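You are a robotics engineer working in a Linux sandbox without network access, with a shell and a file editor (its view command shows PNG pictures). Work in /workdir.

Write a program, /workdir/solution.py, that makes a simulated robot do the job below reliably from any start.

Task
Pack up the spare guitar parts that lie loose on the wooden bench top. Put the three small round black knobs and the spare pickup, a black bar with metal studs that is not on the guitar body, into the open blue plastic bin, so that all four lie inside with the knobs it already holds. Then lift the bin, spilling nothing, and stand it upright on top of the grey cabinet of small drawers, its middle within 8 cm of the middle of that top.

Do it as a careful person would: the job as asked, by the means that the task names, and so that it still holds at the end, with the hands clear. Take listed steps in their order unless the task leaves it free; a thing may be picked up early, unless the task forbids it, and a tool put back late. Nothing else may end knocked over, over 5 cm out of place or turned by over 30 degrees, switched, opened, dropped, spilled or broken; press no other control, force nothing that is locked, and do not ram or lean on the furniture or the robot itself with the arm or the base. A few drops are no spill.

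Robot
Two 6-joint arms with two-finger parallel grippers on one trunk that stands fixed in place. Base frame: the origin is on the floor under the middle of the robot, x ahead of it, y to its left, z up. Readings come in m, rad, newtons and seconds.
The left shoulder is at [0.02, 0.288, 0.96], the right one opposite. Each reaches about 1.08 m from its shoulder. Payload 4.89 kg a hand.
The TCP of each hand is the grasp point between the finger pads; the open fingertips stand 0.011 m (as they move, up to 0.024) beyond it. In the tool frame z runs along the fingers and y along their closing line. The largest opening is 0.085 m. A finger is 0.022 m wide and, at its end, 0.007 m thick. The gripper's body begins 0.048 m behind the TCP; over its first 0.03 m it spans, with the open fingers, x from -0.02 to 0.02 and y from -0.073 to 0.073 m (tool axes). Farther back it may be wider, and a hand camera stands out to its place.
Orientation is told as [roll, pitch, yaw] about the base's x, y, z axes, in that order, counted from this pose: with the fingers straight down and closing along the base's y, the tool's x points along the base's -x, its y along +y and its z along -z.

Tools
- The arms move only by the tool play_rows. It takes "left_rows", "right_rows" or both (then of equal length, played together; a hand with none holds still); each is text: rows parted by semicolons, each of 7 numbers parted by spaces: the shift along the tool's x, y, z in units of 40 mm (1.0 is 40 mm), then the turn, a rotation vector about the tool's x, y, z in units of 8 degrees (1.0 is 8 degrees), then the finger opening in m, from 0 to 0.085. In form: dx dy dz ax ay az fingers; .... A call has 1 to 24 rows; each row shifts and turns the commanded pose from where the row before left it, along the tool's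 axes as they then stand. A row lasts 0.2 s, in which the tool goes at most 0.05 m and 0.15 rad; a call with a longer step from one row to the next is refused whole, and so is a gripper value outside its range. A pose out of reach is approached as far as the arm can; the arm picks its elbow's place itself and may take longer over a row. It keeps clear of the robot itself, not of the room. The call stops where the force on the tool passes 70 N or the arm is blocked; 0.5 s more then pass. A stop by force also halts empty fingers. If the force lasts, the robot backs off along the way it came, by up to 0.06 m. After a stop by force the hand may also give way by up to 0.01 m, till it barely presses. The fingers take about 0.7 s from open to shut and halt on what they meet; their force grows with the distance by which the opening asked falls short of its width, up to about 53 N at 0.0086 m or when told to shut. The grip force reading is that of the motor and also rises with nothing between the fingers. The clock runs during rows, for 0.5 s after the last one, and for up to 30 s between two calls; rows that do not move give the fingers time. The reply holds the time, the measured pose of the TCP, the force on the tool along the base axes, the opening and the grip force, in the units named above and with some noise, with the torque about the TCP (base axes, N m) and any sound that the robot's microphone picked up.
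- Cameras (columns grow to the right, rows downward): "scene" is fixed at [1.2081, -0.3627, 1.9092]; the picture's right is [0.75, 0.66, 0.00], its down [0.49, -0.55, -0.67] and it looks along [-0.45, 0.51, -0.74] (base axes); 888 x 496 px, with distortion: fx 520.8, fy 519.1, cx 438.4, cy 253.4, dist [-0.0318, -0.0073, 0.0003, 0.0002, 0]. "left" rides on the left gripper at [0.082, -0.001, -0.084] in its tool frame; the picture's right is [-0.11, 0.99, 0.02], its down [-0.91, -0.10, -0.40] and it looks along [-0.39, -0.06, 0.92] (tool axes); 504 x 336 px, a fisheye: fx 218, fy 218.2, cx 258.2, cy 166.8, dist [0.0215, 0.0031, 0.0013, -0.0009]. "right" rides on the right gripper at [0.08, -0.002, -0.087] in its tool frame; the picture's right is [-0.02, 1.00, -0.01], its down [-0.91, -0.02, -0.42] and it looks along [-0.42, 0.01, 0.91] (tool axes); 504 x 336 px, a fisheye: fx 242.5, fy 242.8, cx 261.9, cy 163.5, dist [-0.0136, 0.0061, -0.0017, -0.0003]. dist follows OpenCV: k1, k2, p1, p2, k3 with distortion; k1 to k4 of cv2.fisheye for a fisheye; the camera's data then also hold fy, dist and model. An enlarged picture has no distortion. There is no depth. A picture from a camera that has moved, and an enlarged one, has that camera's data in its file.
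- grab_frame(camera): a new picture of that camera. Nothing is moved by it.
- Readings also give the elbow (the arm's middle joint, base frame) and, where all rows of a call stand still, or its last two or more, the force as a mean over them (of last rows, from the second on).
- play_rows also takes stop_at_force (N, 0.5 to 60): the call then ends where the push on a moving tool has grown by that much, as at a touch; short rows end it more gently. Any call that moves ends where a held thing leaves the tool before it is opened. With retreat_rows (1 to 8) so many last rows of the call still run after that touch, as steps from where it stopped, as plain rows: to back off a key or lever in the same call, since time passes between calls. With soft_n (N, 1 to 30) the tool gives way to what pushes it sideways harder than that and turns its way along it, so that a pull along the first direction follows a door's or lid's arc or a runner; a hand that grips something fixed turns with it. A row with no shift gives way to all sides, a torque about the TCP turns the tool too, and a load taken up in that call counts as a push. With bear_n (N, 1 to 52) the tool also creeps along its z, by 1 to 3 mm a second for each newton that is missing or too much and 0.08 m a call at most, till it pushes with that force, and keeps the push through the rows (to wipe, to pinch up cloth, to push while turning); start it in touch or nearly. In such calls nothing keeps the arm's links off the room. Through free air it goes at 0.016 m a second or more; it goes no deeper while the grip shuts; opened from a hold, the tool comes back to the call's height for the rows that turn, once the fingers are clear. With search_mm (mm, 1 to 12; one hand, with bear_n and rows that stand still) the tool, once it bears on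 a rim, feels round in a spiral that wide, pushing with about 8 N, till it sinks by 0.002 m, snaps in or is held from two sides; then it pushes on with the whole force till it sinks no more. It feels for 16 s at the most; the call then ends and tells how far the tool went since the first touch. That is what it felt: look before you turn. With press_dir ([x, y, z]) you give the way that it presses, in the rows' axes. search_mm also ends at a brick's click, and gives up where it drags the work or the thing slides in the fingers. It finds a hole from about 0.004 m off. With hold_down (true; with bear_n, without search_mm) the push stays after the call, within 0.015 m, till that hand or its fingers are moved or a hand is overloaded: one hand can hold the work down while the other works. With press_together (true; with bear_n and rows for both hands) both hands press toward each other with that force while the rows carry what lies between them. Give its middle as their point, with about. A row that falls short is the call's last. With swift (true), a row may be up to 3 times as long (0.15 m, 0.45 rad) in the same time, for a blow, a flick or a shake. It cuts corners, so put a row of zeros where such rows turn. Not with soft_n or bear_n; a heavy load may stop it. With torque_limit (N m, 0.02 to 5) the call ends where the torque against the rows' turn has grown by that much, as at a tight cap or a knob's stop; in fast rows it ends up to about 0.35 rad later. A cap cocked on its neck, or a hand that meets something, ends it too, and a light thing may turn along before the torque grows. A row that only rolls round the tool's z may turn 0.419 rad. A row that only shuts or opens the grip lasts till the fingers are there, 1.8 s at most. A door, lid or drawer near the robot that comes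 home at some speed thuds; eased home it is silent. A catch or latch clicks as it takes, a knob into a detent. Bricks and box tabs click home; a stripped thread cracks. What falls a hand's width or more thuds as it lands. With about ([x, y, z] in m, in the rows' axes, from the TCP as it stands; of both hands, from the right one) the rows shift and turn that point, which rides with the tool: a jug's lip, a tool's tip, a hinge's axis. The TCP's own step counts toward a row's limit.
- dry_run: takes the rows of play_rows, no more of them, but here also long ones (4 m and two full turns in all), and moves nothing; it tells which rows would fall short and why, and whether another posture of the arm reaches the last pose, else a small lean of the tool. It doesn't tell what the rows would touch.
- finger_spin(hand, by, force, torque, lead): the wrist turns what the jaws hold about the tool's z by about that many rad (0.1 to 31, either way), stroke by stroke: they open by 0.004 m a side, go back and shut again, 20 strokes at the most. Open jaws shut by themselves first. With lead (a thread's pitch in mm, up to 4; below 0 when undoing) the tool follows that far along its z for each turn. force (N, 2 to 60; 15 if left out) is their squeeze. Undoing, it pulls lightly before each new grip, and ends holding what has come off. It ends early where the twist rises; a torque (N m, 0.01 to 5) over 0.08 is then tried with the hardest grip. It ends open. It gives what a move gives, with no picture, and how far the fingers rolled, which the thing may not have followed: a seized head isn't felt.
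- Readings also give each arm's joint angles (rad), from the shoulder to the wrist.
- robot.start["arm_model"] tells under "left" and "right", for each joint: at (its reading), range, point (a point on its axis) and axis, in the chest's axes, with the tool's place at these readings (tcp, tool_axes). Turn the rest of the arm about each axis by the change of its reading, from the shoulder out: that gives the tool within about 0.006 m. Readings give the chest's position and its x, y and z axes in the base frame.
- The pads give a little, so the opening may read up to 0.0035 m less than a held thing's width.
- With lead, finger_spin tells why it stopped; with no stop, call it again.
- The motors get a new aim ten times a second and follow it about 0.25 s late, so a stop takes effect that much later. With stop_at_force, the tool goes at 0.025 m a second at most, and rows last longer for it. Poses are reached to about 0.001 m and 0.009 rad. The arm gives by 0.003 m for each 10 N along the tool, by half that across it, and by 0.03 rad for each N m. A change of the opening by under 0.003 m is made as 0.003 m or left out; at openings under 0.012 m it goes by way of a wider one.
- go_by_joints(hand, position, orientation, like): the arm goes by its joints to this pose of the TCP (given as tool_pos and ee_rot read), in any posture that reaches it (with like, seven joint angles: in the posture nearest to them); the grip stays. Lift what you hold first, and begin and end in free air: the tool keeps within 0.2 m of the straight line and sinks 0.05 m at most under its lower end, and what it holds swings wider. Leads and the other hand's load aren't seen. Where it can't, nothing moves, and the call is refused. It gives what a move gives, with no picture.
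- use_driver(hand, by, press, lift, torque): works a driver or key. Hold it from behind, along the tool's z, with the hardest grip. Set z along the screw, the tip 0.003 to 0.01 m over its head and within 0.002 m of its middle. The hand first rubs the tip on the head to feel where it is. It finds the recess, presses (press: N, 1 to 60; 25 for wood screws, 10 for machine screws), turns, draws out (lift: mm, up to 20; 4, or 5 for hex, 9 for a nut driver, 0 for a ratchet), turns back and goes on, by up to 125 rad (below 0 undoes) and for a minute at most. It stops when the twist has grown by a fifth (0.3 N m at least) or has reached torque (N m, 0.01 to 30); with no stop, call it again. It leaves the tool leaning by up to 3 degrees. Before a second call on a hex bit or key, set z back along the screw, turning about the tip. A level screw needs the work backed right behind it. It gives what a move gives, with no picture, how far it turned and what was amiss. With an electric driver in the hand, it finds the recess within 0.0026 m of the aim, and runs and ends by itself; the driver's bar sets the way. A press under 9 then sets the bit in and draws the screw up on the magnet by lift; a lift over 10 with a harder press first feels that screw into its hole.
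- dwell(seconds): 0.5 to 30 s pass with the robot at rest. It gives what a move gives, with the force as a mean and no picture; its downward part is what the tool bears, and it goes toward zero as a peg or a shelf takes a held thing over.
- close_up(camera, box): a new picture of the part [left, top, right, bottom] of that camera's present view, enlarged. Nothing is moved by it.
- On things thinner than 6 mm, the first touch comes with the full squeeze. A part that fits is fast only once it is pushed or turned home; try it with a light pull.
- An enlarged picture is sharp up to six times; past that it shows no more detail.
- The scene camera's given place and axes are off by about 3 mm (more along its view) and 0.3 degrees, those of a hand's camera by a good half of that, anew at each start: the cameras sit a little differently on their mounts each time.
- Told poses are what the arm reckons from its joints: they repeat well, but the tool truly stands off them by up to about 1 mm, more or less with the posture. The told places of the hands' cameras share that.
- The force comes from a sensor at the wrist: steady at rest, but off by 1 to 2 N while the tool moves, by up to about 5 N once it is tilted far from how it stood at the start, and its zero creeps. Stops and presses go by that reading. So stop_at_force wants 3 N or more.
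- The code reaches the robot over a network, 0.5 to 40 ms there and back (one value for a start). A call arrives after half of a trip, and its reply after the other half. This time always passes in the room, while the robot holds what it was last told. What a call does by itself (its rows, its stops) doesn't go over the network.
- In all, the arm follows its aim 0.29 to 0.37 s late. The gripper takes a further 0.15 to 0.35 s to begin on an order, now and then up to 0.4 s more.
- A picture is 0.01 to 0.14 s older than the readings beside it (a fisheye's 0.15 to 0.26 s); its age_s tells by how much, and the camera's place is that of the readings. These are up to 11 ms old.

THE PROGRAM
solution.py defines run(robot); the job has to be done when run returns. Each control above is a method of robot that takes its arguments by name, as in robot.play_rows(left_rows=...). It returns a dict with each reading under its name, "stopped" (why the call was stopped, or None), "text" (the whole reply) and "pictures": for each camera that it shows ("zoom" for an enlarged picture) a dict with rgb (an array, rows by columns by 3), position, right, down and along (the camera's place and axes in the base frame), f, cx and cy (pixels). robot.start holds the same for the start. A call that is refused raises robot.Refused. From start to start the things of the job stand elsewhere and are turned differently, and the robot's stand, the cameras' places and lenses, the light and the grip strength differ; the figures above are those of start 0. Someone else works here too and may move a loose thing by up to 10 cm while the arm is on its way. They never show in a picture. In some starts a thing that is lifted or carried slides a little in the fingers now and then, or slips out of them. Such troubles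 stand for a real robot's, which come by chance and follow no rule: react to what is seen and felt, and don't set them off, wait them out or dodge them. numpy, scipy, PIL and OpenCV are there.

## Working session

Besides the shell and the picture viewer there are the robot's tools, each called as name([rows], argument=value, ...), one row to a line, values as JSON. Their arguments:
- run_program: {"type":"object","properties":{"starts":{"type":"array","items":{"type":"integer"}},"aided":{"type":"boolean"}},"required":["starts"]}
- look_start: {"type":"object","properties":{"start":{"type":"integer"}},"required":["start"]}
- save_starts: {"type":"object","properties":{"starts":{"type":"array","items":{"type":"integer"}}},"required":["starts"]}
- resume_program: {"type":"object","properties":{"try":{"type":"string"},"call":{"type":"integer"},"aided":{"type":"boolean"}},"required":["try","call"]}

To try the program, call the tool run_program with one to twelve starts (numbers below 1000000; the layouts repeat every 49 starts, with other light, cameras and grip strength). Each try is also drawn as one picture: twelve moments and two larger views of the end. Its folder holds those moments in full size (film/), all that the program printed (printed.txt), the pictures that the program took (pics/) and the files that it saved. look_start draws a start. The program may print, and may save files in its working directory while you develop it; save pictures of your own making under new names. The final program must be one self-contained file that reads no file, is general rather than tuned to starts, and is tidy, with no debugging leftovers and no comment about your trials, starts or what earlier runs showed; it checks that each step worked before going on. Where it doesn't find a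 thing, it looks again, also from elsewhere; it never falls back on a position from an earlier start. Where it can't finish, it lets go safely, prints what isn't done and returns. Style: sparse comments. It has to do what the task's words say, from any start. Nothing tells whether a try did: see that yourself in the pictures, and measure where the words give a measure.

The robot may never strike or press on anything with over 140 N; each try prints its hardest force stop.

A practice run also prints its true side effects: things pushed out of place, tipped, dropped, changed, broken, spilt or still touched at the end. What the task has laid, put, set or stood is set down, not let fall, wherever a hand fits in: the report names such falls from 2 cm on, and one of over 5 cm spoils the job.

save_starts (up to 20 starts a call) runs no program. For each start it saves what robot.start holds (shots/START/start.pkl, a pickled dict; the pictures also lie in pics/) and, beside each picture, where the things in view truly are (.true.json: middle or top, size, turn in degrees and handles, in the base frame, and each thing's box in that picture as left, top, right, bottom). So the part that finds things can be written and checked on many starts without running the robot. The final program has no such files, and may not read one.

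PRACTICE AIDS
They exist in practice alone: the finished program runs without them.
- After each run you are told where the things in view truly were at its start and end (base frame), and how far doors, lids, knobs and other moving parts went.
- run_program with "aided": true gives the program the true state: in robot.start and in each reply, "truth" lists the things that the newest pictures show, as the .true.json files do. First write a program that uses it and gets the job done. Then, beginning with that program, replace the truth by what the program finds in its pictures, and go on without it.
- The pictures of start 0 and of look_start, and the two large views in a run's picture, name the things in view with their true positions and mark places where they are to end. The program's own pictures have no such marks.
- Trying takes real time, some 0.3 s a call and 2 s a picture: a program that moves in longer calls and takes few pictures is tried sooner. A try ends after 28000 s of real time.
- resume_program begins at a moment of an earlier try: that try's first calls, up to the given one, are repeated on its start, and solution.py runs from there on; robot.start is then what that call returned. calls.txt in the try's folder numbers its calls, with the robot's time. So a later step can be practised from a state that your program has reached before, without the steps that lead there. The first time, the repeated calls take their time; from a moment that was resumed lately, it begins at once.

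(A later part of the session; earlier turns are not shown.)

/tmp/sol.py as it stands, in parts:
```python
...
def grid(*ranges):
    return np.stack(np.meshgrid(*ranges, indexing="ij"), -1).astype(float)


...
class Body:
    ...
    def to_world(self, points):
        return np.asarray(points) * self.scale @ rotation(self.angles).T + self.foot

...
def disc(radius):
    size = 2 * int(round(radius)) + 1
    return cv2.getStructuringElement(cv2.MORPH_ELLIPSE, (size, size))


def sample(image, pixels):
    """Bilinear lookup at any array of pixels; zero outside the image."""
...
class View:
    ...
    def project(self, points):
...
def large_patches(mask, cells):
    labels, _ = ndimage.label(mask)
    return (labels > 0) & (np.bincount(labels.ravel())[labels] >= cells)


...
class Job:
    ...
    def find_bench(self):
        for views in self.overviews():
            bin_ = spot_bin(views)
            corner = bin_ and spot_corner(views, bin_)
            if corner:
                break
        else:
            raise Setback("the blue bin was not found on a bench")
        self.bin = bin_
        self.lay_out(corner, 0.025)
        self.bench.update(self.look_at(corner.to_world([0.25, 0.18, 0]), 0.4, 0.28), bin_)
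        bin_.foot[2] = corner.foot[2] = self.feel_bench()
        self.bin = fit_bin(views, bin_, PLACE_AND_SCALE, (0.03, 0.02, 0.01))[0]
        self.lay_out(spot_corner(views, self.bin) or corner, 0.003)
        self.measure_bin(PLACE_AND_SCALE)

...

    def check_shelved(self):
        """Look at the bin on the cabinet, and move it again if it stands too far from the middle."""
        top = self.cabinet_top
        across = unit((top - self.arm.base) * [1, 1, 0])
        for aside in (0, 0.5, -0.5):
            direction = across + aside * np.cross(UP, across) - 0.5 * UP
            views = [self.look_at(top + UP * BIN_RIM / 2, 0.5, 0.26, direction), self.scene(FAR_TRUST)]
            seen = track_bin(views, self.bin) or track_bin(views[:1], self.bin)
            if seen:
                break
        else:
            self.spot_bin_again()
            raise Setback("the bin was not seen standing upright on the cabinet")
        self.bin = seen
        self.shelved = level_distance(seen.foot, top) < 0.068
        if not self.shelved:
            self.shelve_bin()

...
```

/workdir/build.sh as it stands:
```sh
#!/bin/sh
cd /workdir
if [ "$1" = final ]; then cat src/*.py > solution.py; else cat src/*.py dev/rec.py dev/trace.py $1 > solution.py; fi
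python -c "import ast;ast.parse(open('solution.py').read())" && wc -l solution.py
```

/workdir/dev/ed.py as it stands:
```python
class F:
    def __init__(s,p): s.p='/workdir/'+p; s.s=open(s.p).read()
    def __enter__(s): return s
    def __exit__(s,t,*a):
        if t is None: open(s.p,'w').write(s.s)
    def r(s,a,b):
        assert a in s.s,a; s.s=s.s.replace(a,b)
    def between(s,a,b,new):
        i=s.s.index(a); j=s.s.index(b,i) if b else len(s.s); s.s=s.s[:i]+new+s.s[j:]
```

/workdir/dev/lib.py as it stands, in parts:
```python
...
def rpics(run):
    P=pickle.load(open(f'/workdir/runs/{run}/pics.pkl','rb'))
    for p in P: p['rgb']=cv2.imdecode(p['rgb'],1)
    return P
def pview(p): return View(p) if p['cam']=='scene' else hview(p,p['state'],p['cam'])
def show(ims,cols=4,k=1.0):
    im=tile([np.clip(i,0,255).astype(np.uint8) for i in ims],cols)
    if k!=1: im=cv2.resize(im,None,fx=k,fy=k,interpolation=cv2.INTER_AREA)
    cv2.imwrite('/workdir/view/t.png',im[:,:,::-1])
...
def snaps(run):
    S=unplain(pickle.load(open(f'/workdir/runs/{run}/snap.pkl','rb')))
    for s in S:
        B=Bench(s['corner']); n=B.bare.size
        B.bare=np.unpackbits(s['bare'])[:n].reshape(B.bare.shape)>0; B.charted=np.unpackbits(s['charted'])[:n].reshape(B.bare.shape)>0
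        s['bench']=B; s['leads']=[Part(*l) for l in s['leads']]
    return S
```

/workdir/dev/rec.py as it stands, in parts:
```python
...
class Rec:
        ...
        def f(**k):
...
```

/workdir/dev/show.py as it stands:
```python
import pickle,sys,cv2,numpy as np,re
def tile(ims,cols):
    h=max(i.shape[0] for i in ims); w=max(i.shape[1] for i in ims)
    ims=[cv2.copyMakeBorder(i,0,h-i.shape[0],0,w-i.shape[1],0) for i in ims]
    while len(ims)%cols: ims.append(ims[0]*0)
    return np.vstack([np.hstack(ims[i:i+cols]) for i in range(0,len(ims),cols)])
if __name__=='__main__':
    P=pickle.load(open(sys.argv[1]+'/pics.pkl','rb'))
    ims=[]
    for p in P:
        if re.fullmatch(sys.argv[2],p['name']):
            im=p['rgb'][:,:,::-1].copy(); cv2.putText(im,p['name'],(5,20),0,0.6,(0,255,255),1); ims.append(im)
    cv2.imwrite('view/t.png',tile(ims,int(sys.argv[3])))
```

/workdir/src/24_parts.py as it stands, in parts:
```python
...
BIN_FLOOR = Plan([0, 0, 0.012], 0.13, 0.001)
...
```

run_program(starts=[6,25,26,4,9,17], aided=true)

```text
start 6: the program ran to its end; ended at 358 s after 184 calls; force stops 0; side effects: none; picture: runs/017_start6/film.png
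truly, at the start (base frame, m): control knob middle [0.445, 0.083, 0.922], turned 98.0 degrees; knob bin middle [0.702, -0.097, 0.981], turned -35.0 degrees; control knob middle [0.37, 0.107, 0.922], turned 101.0 degrees; control knob middle [0.444, 0.196, 0.922], turned -116.0 degrees; spare pickup middle [0.501, -0.068, 0.923], turned -2.0 degrees; parts cabinet top top [1.013, 0.713, 1.236], turned -45.0 degrees
truly, at the end (base frame, m): knob bin middle [0.963, 0.722, 1.303], turned 115.0 degrees; winder crank middle [0.739, 0.532, 1.075], turned to 0.0 degrees (shut 0.0, open 360.0); sanding block middle [1.123, 0.625, 1.574], turned -46.0 degrees; potentiometer middle [0.864, 0.796, 1.178], turned -45.0 degrees; tone capacitor middle [0.937, 0.721, 1.164], turned -45.0 degrees
truly, parts that move: E tuning key turns from 0 (shut) to 360 (open) degrees: -0 at the start, -0 to -0 on the way, -0 at the end; A tuning key turns from 0 (shut) to 360 (open) degrees: -0 at the start, -0 to -0 on the way, -0 at the end; D tuning key turns from 0 (shut) to 360 (open) degrees: -0 at the start, -0 to -0 on the way, -0 at the end; G tuning key turns from 0 (shut) to 360 (open) degrees: -0 at the start, -0 to -0 on the way, -0 at the end; winder crank turns from 0 (shut) to 360 (open) degrees: 0 at the start, 0 to 0 on the way, 0 at the end; winder bobbin turns from 0 (shut) to 360 (open) degrees: 0 at the start, 0 to 0 on the way, 0 at the end; top third parts cabinet drawer slides from 0 (shut) to 134 (open) mm: 0 at the start, 0 to 0 on the way, 0 at the end
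The bin is packed and stands on the cabinet.

start 25: the program ran to its end; ended at 635 s after 333 calls; force stops 0; side effects: none; picture: runs/017_start25/film.png
truly, at the start (base frame, m): control knob middle [0.502, -0.004, 0.932], turned -35.0 degrees; knob bin middle [0.637, -0.196, 0.991], turned 121.0 degrees; control knob middle [0.399, 0.143, 0.932], turned -30.0 degrees; control knob middle [0.473, 0.136, 0.932], turned -173.0 degrees; spare pickup middle [0.44, 0.038, 0.933], turned 26.0 degrees; parts cabinet top top [1.023, 0.617, 1.247], turned -48.0 degrees
truly, at the end (base frame, m): knob bin middle [0.972, 0.625, 1.315], turned 122.0 degrees; skirted knob middle [0.928, 0.656, 1.259], turned 140.0 degrees; sanding block middle [1.128, 0.523, 1.589], turned -49.0 degrees; dome knob middle [0.984, 0.676, 1.262], turned -2.0 degrees; potentiometer middle [0.877, 0.707, 1.187], turned -48.0 degrees
truly, parts that move: E tuning key turns from 0 (shut) to 360 (open) degrees: -0 at the start, -0 to -0 on the way, -0 at the end; A tuning key turns from 0 (shut) to 360 (open) degrees: -0 at the start, -0 to -0 on the way, -0 at the end; D tuning key turns from 0 (shut) to 360 (open) degrees: -0 at the start, -0 to -0 on the way, -0 at the end; G tuning key turns from 0 (shut) to 360 (open) degrees: -0 at the start, -0 to -0 on the way, -0 at the end; winder crank turns from 0 (shut) to 360 (open) degrees: 0 at the start, 0 to 0 on the way, 0 at the end; winder bobbin turns from 0 (shut) to 360 (open) degrees: 0 at the start, 0 to 0 on the way, 0 at the end; top left parts cabinet drawer slides from 0 (shut) to 135 (open) mm: 0 at the start, 0 to 0 on the way, 0 at the end; top second parts cabinet drawer slides from 0 (shut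) to 135 (open) mm: 0 at the start, 0 to 0 on the way, 0 at the end
Setback: the knob was not gripped.
Setback: the right arm did not arrive (stopped in row 9 (right hand): the held thing left the tool; the commanded pose is now the measured one).
Setback: the knob has not arrived in the bin.
Setback: the bin did not come up with the hand.
The bin is packed and stands on the cabinet.

start 26: the program ran to its end; ended at 596 s after 355 calls; force stops 0; side effects: none; picture: runs/017_start26/film.png
truly, at the start (base frame, m): control knob middle [0.464, 0.708, 0.928], turned 87.0 degrees; knob bin middle [0.985, 0.273, 0.986], turned -117.0 degrees; control knob middle [0.386, 0.389, 0.928], turned 15.0 degrees; control knob middle [0.542, 0.366, 0.928], turned 108.0 degrees; spare pickup middle [0.736, 0.411, 0.929], turned -22.0 degrees; parts cabinet top top [0.645, 1.167, 1.24], turned -4.0 degrees
truly, at the end (base frame, m): control knob middle [0.695, 1.225, 1.253], turned -80.0 degrees; knob bin middle [0.623, 1.166, 1.307], turned -63.0 degrees; control knob middle [0.678, 1.249, 1.253], turned -130.0 degrees; control knob middle [0.665, 1.217, 1.253], turned 80.0 degrees; spare pickup middle [0.684, 1.17, 1.254], turned -31.0 degrees; parts cabinet top top [0.645, 1.167, 1.24], turned -4.0 degrees; dome knob middle [0.607, 1.115, 1.255], turned 171.0 degrees; barrel knob middle [0.599, 1.153, 1.252], turned 125.0 degrees; sanding block middle [0.785, 1.173, 1.578], turned 175.0 degrees; skirted knob middle [0.578, 1.189, 1.252], turned 79.0 degrees; skirted knob middle [0.659, 1.14, 1.252], turned -47.0 degrees; potentiometer middle [0.48, 1.131, 1.181], turned -4.0 degrees; dome knob middle [0.64, 1.177, 1.255], turned -93.0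 degrees
truly, parts that move: E tuning key turns from 0 (shut) to 360 (open) degrees: -0 at the start, -0 to -0 on the way, -0 at the end; A tuning key turns from 0 (shut) to 360 (open) degrees: -0 at the start, -0 to -0 on the way, -0 at the end; D tuning key turns from 0 (shut) to 360 (open) degrees: -0 at the start, -0 to -0 on the way, -0 at the end; G tuning key turns from 0 (shut) to 360 (open) degrees: -0 at the start, -0 to -0 on the way, -0 at the end; winder bobbin turns from 0 (shut) to 360 (open) degrees: 0 at the start, 0 to 0 on the way, 0 at the end; winder crank turns from 0 (shut) to 360 (open) degrees: 0 at the start, 0 to 0 on the way, 0 at the end; top left parts cabinet drawer slides from 0 (shut) to 134 (open) mm: 0 at the start, 0 to 0 on the way, 0 at the end; top second parts cabinet drawer slides from 0 (shut) to 134 (open) mm: 0 at the start, 0 to 0 on the way, 0 at the end
Setback: the left arm did not arrive (stopped in row 8 (left hand): the held thing left the tool; the commanded pose is now the measured one).
Setback: the pickup has not arrived in the bin.
Setback: the left arm did not arrive (stopped in row 6 (left hand): the held thing left the tool; the commanded pose is now the measured one).
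Setback: the pickup has not arrived in the bin.
The bin is packed and stands on the cabinet.

start 4: the program ran to its end; ended at 511 s after 255 calls; force stops 0; side effects: none; picture: runs/017_start4/film.png
truly, at the start (base frame, m): control knob middle [0.393, 0.201, 0.912], turned -117.0 degrees; knob bin middle [0.825, -0.171, 0.97], turned -157.0 degrees; control knob middle [0.395, 0.356, 0.912], turned -92.0 degrees; control knob middle [0.493, 0.257, 0.912], turned -64.0 degrees; spare pickup middle [0.512, 0.101, 0.913], turned -106.0 degrees; parts cabinet top top [0.981, 0.756, 1.22], turned -40.0 degrees
truly, at the end (base frame, m): control knob middle [1.03, 0.794, 1.233], turned 143.0 degrees; knob bin middle [0.951, 0.782, 1.286], turned -90.0 degrees; control knob middle [1.04, 0.839, 1.233], turned 125.0 degrees; control knob middle [1.055, 0.781, 1.233], turned -115.0 degrees; spare pickup middle [1.007, 0.754, 1.234], turned -61.0 degrees; parts cabinet top top [0.981, 0.756, 1.22], turned -40.0 degrees; dome knob middle [0.914, 0.744, 1.234], turned 145.0 degrees; barrel knob middle [0.924, 0.78, 1.231], turned 98.0 degrees; skirted knob middle [0.92, 0.82, 1.232], turned 51.0 degrees; sanding block middle [1.096, 0.68, 1.552], turned -41.0 degrees; skirted knob middle [0.969, 0.742, 1.232], turned -74.0 degrees; potentiometer middle [0.828, 0.824, 1.163], turned -40.0 degrees; dome knob middle [0.971, 0.784, 1.234], turned -121.0 degrees; barrel knob middle [0.961, 0.819, 1.231], turned -168.0 degrees
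truly, parts that move: E tuning key turns from 0 (shut) to 360 (open) degrees: -0 at the start, -0 to -0 on the way, -0 at the end; A tuning key turns from 0 (shut) to 360 (open) degrees: -0 at the start, -0 to -0 on the way, -0 at the end; D tuning key turns from 0 (shut) to 360 (open) degrees: -0 at the start, -0 to -0 on the way, -0 at the end; G tuning key turns from 0 (shut) to 360 (open) degrees: -0 at the start, -0 to -0 on the way, -0 at the end; winder crank turns from 0 (shut) to 360 (open) degrees: 0 at the start, 0 to 0 on the way, 0 at the end; winder bobbin turns from 0 (shut) to 360 (open) degrees: 0 at the start, 0 to 0 on the way, 0 at the end; top left parts cabinet drawer slides from 0 (shut) to 132 (open) mm: 0 at the start, 0 to 0 on the way, 0 at the end; top second parts cabinet drawer slides from 0 (shut) to 132 (open) mm: 0 at the start, 0 to 0 on the way, 0 at the end
Setback: the right arm did not arrive (stopped in row 11 (right hand): the held thing left the tool; the commanded pose is now the measured one).
Setback: the knob has not arrived in the bin.
Setback: the right arm did not arrive (stopped in row 9 (right hand): the held thing left the tool; the commanded pose is now the measured one).
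The bin is packed and stands on the cabinet.

start 9: the program ran to its end; ended at 517 s after 296 calls; force stops 0; side effects: none; picture: runs/017_start9/film.png
truly, at the start (base frame, m): control knob middle [0.383, 0.077, 0.911], turned 101.0 degrees; knob bin middle [0.634, -0.154, 0.969], turned 132.0 degrees; control knob middle [0.215, 0.25, 0.911], turned -40.0 degrees; control knob middle [0.442, 0.185, 0.911], turned -135.0 degrees; spare pickup middle [0.485, 0.087, 0.912], turned 85.0 degrees; parts cabinet top top [1.01, 0.62, 1.22], turned -50.0 degrees
truly, at the end (base frame, m): control knob middle [1.093, 0.678, 1.235], turned -46.0 degrees; knob bin middle [1.002, 0.614, 1.286], turned -75.0 degrees; control knob middle [1.083, 0.65, 1.233], turned -165.0 degrees; control knob middle [1.116, 0.596, 1.233], turned 13.0 degrees; spare pickup middle [1.067, 0.613, 1.234], turned 108.0 degrees; parts cabinet top top [1.01, 0.62, 1.22], turned -50.0 degrees; barrel knob middle [0.93, 0.556, 1.231], turned 19.0 degrees; skirted knob middle [0.926, 0.59, 1.232], turned -28.0 degrees; sanding block middle [1.11, 0.524, 1.552], turned -51.0 degrees; dome knob middle [0.978, 0.568, 1.235], turned 160.0 degrees; barrel knob middle [0.978, 0.606, 1.231], turned 113.0 degrees; skirted knob middle [0.965, 0.645, 1.232], turned 66.0 degrees; skirted knob middle [1.032, 0.58, 1.232], turned -59.0 degrees; dome knob middle [1.022, 0.621, 1.235], turned -106.0 degrees
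truly, parts that move: E tuning key turns from 0 (shut) to 360 (open) degrees: -0 at the start, -0 to -0 on the way, -0 at the end; A tuning key turns from 0 (shut) to 360 (open) degrees: -0 at the start, -0 to -0 on the way, -0 at the end; D tuning key turns from 0 (shut) to 360 (open) degrees: -0 at the start, -0 to -0 on the way, -0 at the end; G tuning key turns from 0 (shut) to 360 (open) degrees: -0 at the start, -0 to -0 on the way, -0 at the end; winder crank turns from 0 (shut) to 360 (open) degrees: 0 at the start, 0 to 0 on the way, 0 at the end; winder bobbin turns from 0 (shut) to 360 (open) degrees: 0 at the start, 0 to 0 on the way, 0 at the end; top third parts cabinet drawer slides from 0 (shut) to 132 (open) mm: 0 at the start, 0 to 0 on the way, 0 at the end; top left parts cabinet drawer slides from 0 (shut) to 132 (open) mm: 0 at the start, 0 to 0 on the way, 0 at the end
Setback: the knob was not gripped.
Setback: the right arm did not arrive (stopped in row 8 (right hand): the held thing left the tool; the commanded pose is now the measured one).
Setback: the knob has not arrived in the bin.
The bin is packed and stands on the cabinet.

start 17: the program ran to its end; ended at 425 s after 240 calls; force stops 0; side effects: none; picture: runs/017_start17/film.png
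truly, at the start (base frame, m): control knob middle [0.293, 0.449, 0.919], turned -34.0 degrees; knob bin middle [0.852, 0.51, 0.978], turned -110.0 degrees; control knob middle [0.307, 0.568, 0.919], turned 28.0 degrees; control knob middle [0.498, 0.622, 0.919], turned -25.0 degrees; spare pickup middle [0.603, 0.543, 0.921], turned 119.0 degrees; parts cabinet top top [0.482, 1.318, 1.232], turned 4.0 degrees
truly, at the end (base frame, m): control knob middle [0.491, 1.376, 1.245], turned -117.0 degrees; knob bin middle [0.457, 1.281, 1.299], turned -46.0 degrees; control knob middle [0.535, 1.327, 1.245], turned 137.0 degrees; control knob middle [0.521, 1.349, 1.245], turned -34.0 degrees; spare pickup middle [0.504, 1.309, 1.252], turned -30.0 degrees; parts cabinet top top [0.482, 1.318, 1.232], turned 4.0 degrees; dome knob middle [0.458, 1.228, 1.246], turned -171.0 degrees; barrel knob middle [0.439, 1.262, 1.243], turned 142.0 degrees; skirted knob middle [0.408, 1.289, 1.244], turned 95.0 degrees; dome knob middle [0.471, 1.297, 1.246], turned -77.0 degrees; barrel knob middle [0.439, 1.316, 1.243], turned -124.0 degrees; sanding block middle [0.62, 1.342, 1.568], turned 3.0 degrees; potentiometer middle [0.323, 1.261, 1.174], turned 4.0 degrees
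truly, parts that move: E tuning key turns from 0 (shut) to 360 (open) degrees: -0 at the start, -0 to -0 on the way, -0 at the end; A tuning key turns from 0 (shut) to 360 (open) degrees: -0 at the start, -0 to -0 on the way, -0 at the end; D tuning key turns from 0 (shut) to 360 (open) degrees: -0 at the start, -0 to -0 on the way, -0 at the end; G tuning key turns from 0 (shut) to 360 (open) degrees: -0 at the start, -0 to -0 on the way, -0 at the end; winder crank turns from 0 (shut) to 360 (open) degrees: 0 at the start, 0 to 0 on the way, 0 at the end; winder bobbin turns from 0 (shut) to 360 (open) degrees: 0 at the start, 0 to 0 on the way, 0 at the end; top left parts cabinet drawer slides from 0 (shut) to 134 (open) mm: 0 at the start, 0 to 0 on the way, 0 at the end; top third parts cabinet drawer slides from 0 (shut) to 134 (open) mm: 0 at the start, 0 to 0 on the way, 0 at the end
Setback: the left arm did not arrive (stopped in row 6 (left hand): the held thing left the tool; the commanded pose is now the measured one).
Setback: the pickup has not arrived in the bin.
The bin is packed and stands on the cabinet.
```

```bash
cd /workdir/dev; cat > end.py <<'E'
# last look into the bin and last look at the cabinet, for each run
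from lib import *
ims=[]
for r in sorted(glob.glob('/workdir/runs/'+sys.argv[1]+'_*')):
    run=r.split('/')[-1]; P=rpics(run); S=snaps(run)
    M=[p for p in P if 'measure_bin' in p['name'] and p['zoom']]; C=[p for p in P if 'check_shelved' in p['name'] and p['zoom']]
    if M:
        b=next((s['bin'] for s in S if s['clock']>=M[-1]['state']['clock']),S[-1]['bin']); v=pview(M[-1])
        im=sample(M[-1]['rgb'],v.project(b.to_world(grid(np.linspace(-.14,.14,300),np.linspace(-.093,.093,200),[0.012])[:,:,0])))
        im=(255*(im/255.)**0.7).astype(np.uint8)
    else: im=np.zeros((300,200,3),np.uint8)
    im=np.hstack([im,cv2.resize((C or P)[-1]['rgb'],(300,300),interpolation=cv2.INTER_AREA)])
    cv2.putText(im,run,(205,20),0,0.6,(255,255,0),2); ims.append(im)
show(ims,3)
E
python end.py 017; cd ..; grep -B8 -A14 'did not come up' runs/017_start25/log.txt | grep -v 'changed by as\|plan_shelving' | cut -c1-190 | head -30; grep -h 'count_part/measure_bin' runs/017*/log.txt | awk '{printf "%s ", $NF}'
```

```text
  546 p106 /shelve_bin/carry_bin/grip_bin/feel_down (left [ 0.5538 -0.1575  1.0402][31. 50.  0.]) -> -0.00044233 
  547 p106 /shelve_bin/carry_bin/grip_bin/upward_force (left) -> 3.7 
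  549 p106 /shelve_bin/carry_bin/grip_bin/grip (left 0) -> 0.0032 
        bin B([ 0.6413 -0.1953  0.924 ] y30.1 s1.016) d 0.0076 overlap 0.78 share 0.53 [2.3 1.7 1. ] yaw -1.3 s -0.005
  550 p108 /shelve_bin/carry_bin/grip_bin (. left [ 0.5538 -0.1575  1.0402][31. 50.  0.]) -> 3.7 
  553 p108 /shelve_bin/carry_bin/upward_force (left) -> 5.7 
  553 p108 /shelve_bin/carry_bin !! the bin did not come up with the hand
  553 p108 /shelve_bin !! the bin did not come up with the hand
  558 p108 /let_go/feel_down (left [ 0.5539 -0.1575  1.0402][31. 50.  0.]) -> 0.032531 
  559 p108 /let_go/grip (left 0.045) -> 0.0448 
  560 p108 /let_go (.) -> None 
        bin B([ 0.6377 -0.1955  0.924 ] y32.7 s1.016) d 0.0058 overlap 0.89 share 0.97 [-0.3  1.5  1. ] yaw 0.3 s -0.005
  574 p110 /measure_bin (.) -> 0.000305 
  594 p110 /shelve_bin/carry_bin/grip_bin/feel_down (left [ 0.5534 -0.1565  1.0402][33. 50.  0.]) -> -0.00031733 
  595 p110 /shelve_bin/carry_bin/grip_bin/upward_force (left) -> 3.4 
  597 p110 /shelve_bin/carry_bin/grip_bin/grip (left 0) -> 0.0032 
        bin B([ 0.6394 -0.1946  0.924 ] y30.9 s1.016) d 0.0060 overlap 0.77 share 0.58 [2.4 2.4 1. ] yaw -1.5 s -0.005
  598 p112 /shelve_bin/carry_bin/grip_bin (. left [ 0.5534 -0.1565  1.0402][33. 50.  0.]) -> 3.4 
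  601 p112 /shelve_bin/carry_bin/upward_force (left) -> -4.8 
0.000468 0.000914 0.000484 0 0.00252 0.000519 0.000495 0 0.000478 0.00163 0.001135 0.000643 0.000949 0 0 0.002843 0 0.000522 0.000502 0.000711 0.00247 0.000523 0.0008 0.000477 0.002611 0.000793 0.000534 0 0.000478 0.002993 
```

View /workdir/view/t.png

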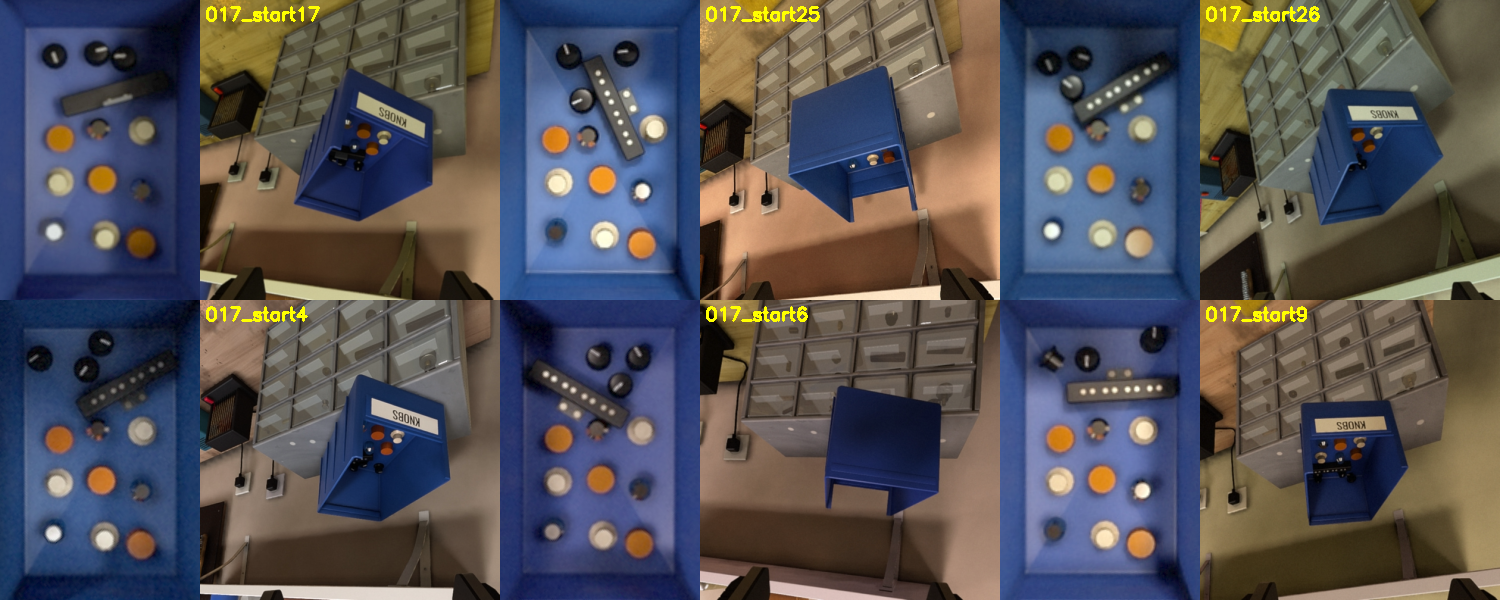

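```bash
cd /workdir/dev; cat > t16.py <<'E'
from lib import *
ims=[]; out=[]
for r in sorted(glob.glob('/workdir/runs/'+sys.argv[1]+'_*')):
    run=r.split('/')[-1]; S=snaps(run); C=[s['contents'] for s in S if s['contents'] is not None]
    if run=='014_start6': continue
    o=[]
    for a,b in zip(C,C[1:]):
        if (a==b).all(): continue
        new=large_patches(b&~ndimage.binary_dilation(a,disc(4)),100); g=new.sum()
        k=ndimage.binary_opening(b&~ndimage.binary_dilation(a,disc(2)),disc(7)); o.append('%d/%d'%(g,k.sum()))
        if 150<g<400 or 650<g<2000:
            im=np.dstack([a*255,b*255,k*255]).astype(np.uint8)[:,45:215].copy(); cv2.putText(im,'%s %d/%d'%(run.replace('start',''),g,k.sum()),(2,255),0,.45,(255,255,255)); ims.append(im)
    print(run,*o)
show(ims[:18],9)
E
python t16.py '01[47]'
```

```text
014_start2 543/531 491/482 492/472 102/0 0/0 0/0 482/0 2487/2428
014_start25 530/520 0/0 0/0 493/483 503/491 2415/1812 5092/5148 0/0 5170/4716 0/0 0/0 0/0 0/0 0/0 0/0 0/0 0/0 0/0 0/0 0/0 0/0
014_start26 164/0 438/431 485/477 629/506
014_start4 0/0 0/0 0/0 503/496 479/493 213/0 0/0 2597/2624
014_start7 498/488 472/461 683/458 2614/2363
017_start17 468/462 914/870 484/480 0/0 0/0 2520/2336
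017_start25 0/0 519/503 495/478 0/0 0/0 478/465 1630/1681 305/0
017_start26 514/0 1135/900 643/471 949/533 0/0 0/0 0/0 0/0 0/0 2843/2798
017_start4 0/0 0/0 522/500 502/505 711/488 2470/2409
017_start6 523/510 800/504 477/470 2611/2640
017_start9 173/0 793/762 534/504 0/0 0/0 478/440 2993/2971
```

View /workdir/view/t.png

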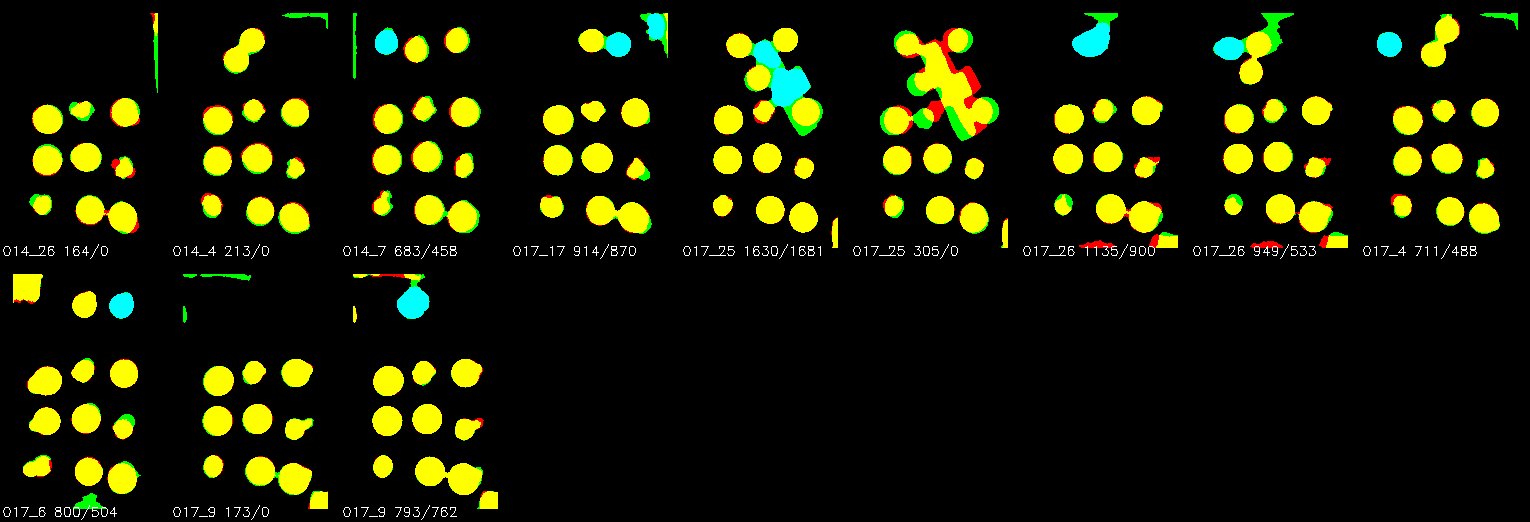

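```bash
cd /workdir/dev; python - <<'E'
from ed import F
with F('src/50_job.py') as f:
    f.r("""        if before is None:
            return 0.0
        return large_patches(self.contents & ~ndimage.binary_dilation(before, disc(4)), 100).sum() * BIN_FLOOR.cell ** 2
""","""        return 0.0 if before is None else newly_covered(before, self.contents)
""")
    f.r("gained < 2 * x * y","gained < 1.5 * x * y")
with F('src/24_parts.py') as f:
    f.s=f.s.rstrip('\n')+'''


def newly_covered(before, after):
    """The area gained in patches as broad as a part; shadows along the walls and small shifts are narrower."""
    return ndimage.binary_opening(after & ~ndimage.binary_dilation(before, disc(2)), disc(7)).sum() * BIN_FLOOR.cell ** 2


'''
E
cd ..; ./build.sh
```

```text
1660 solution.py
```

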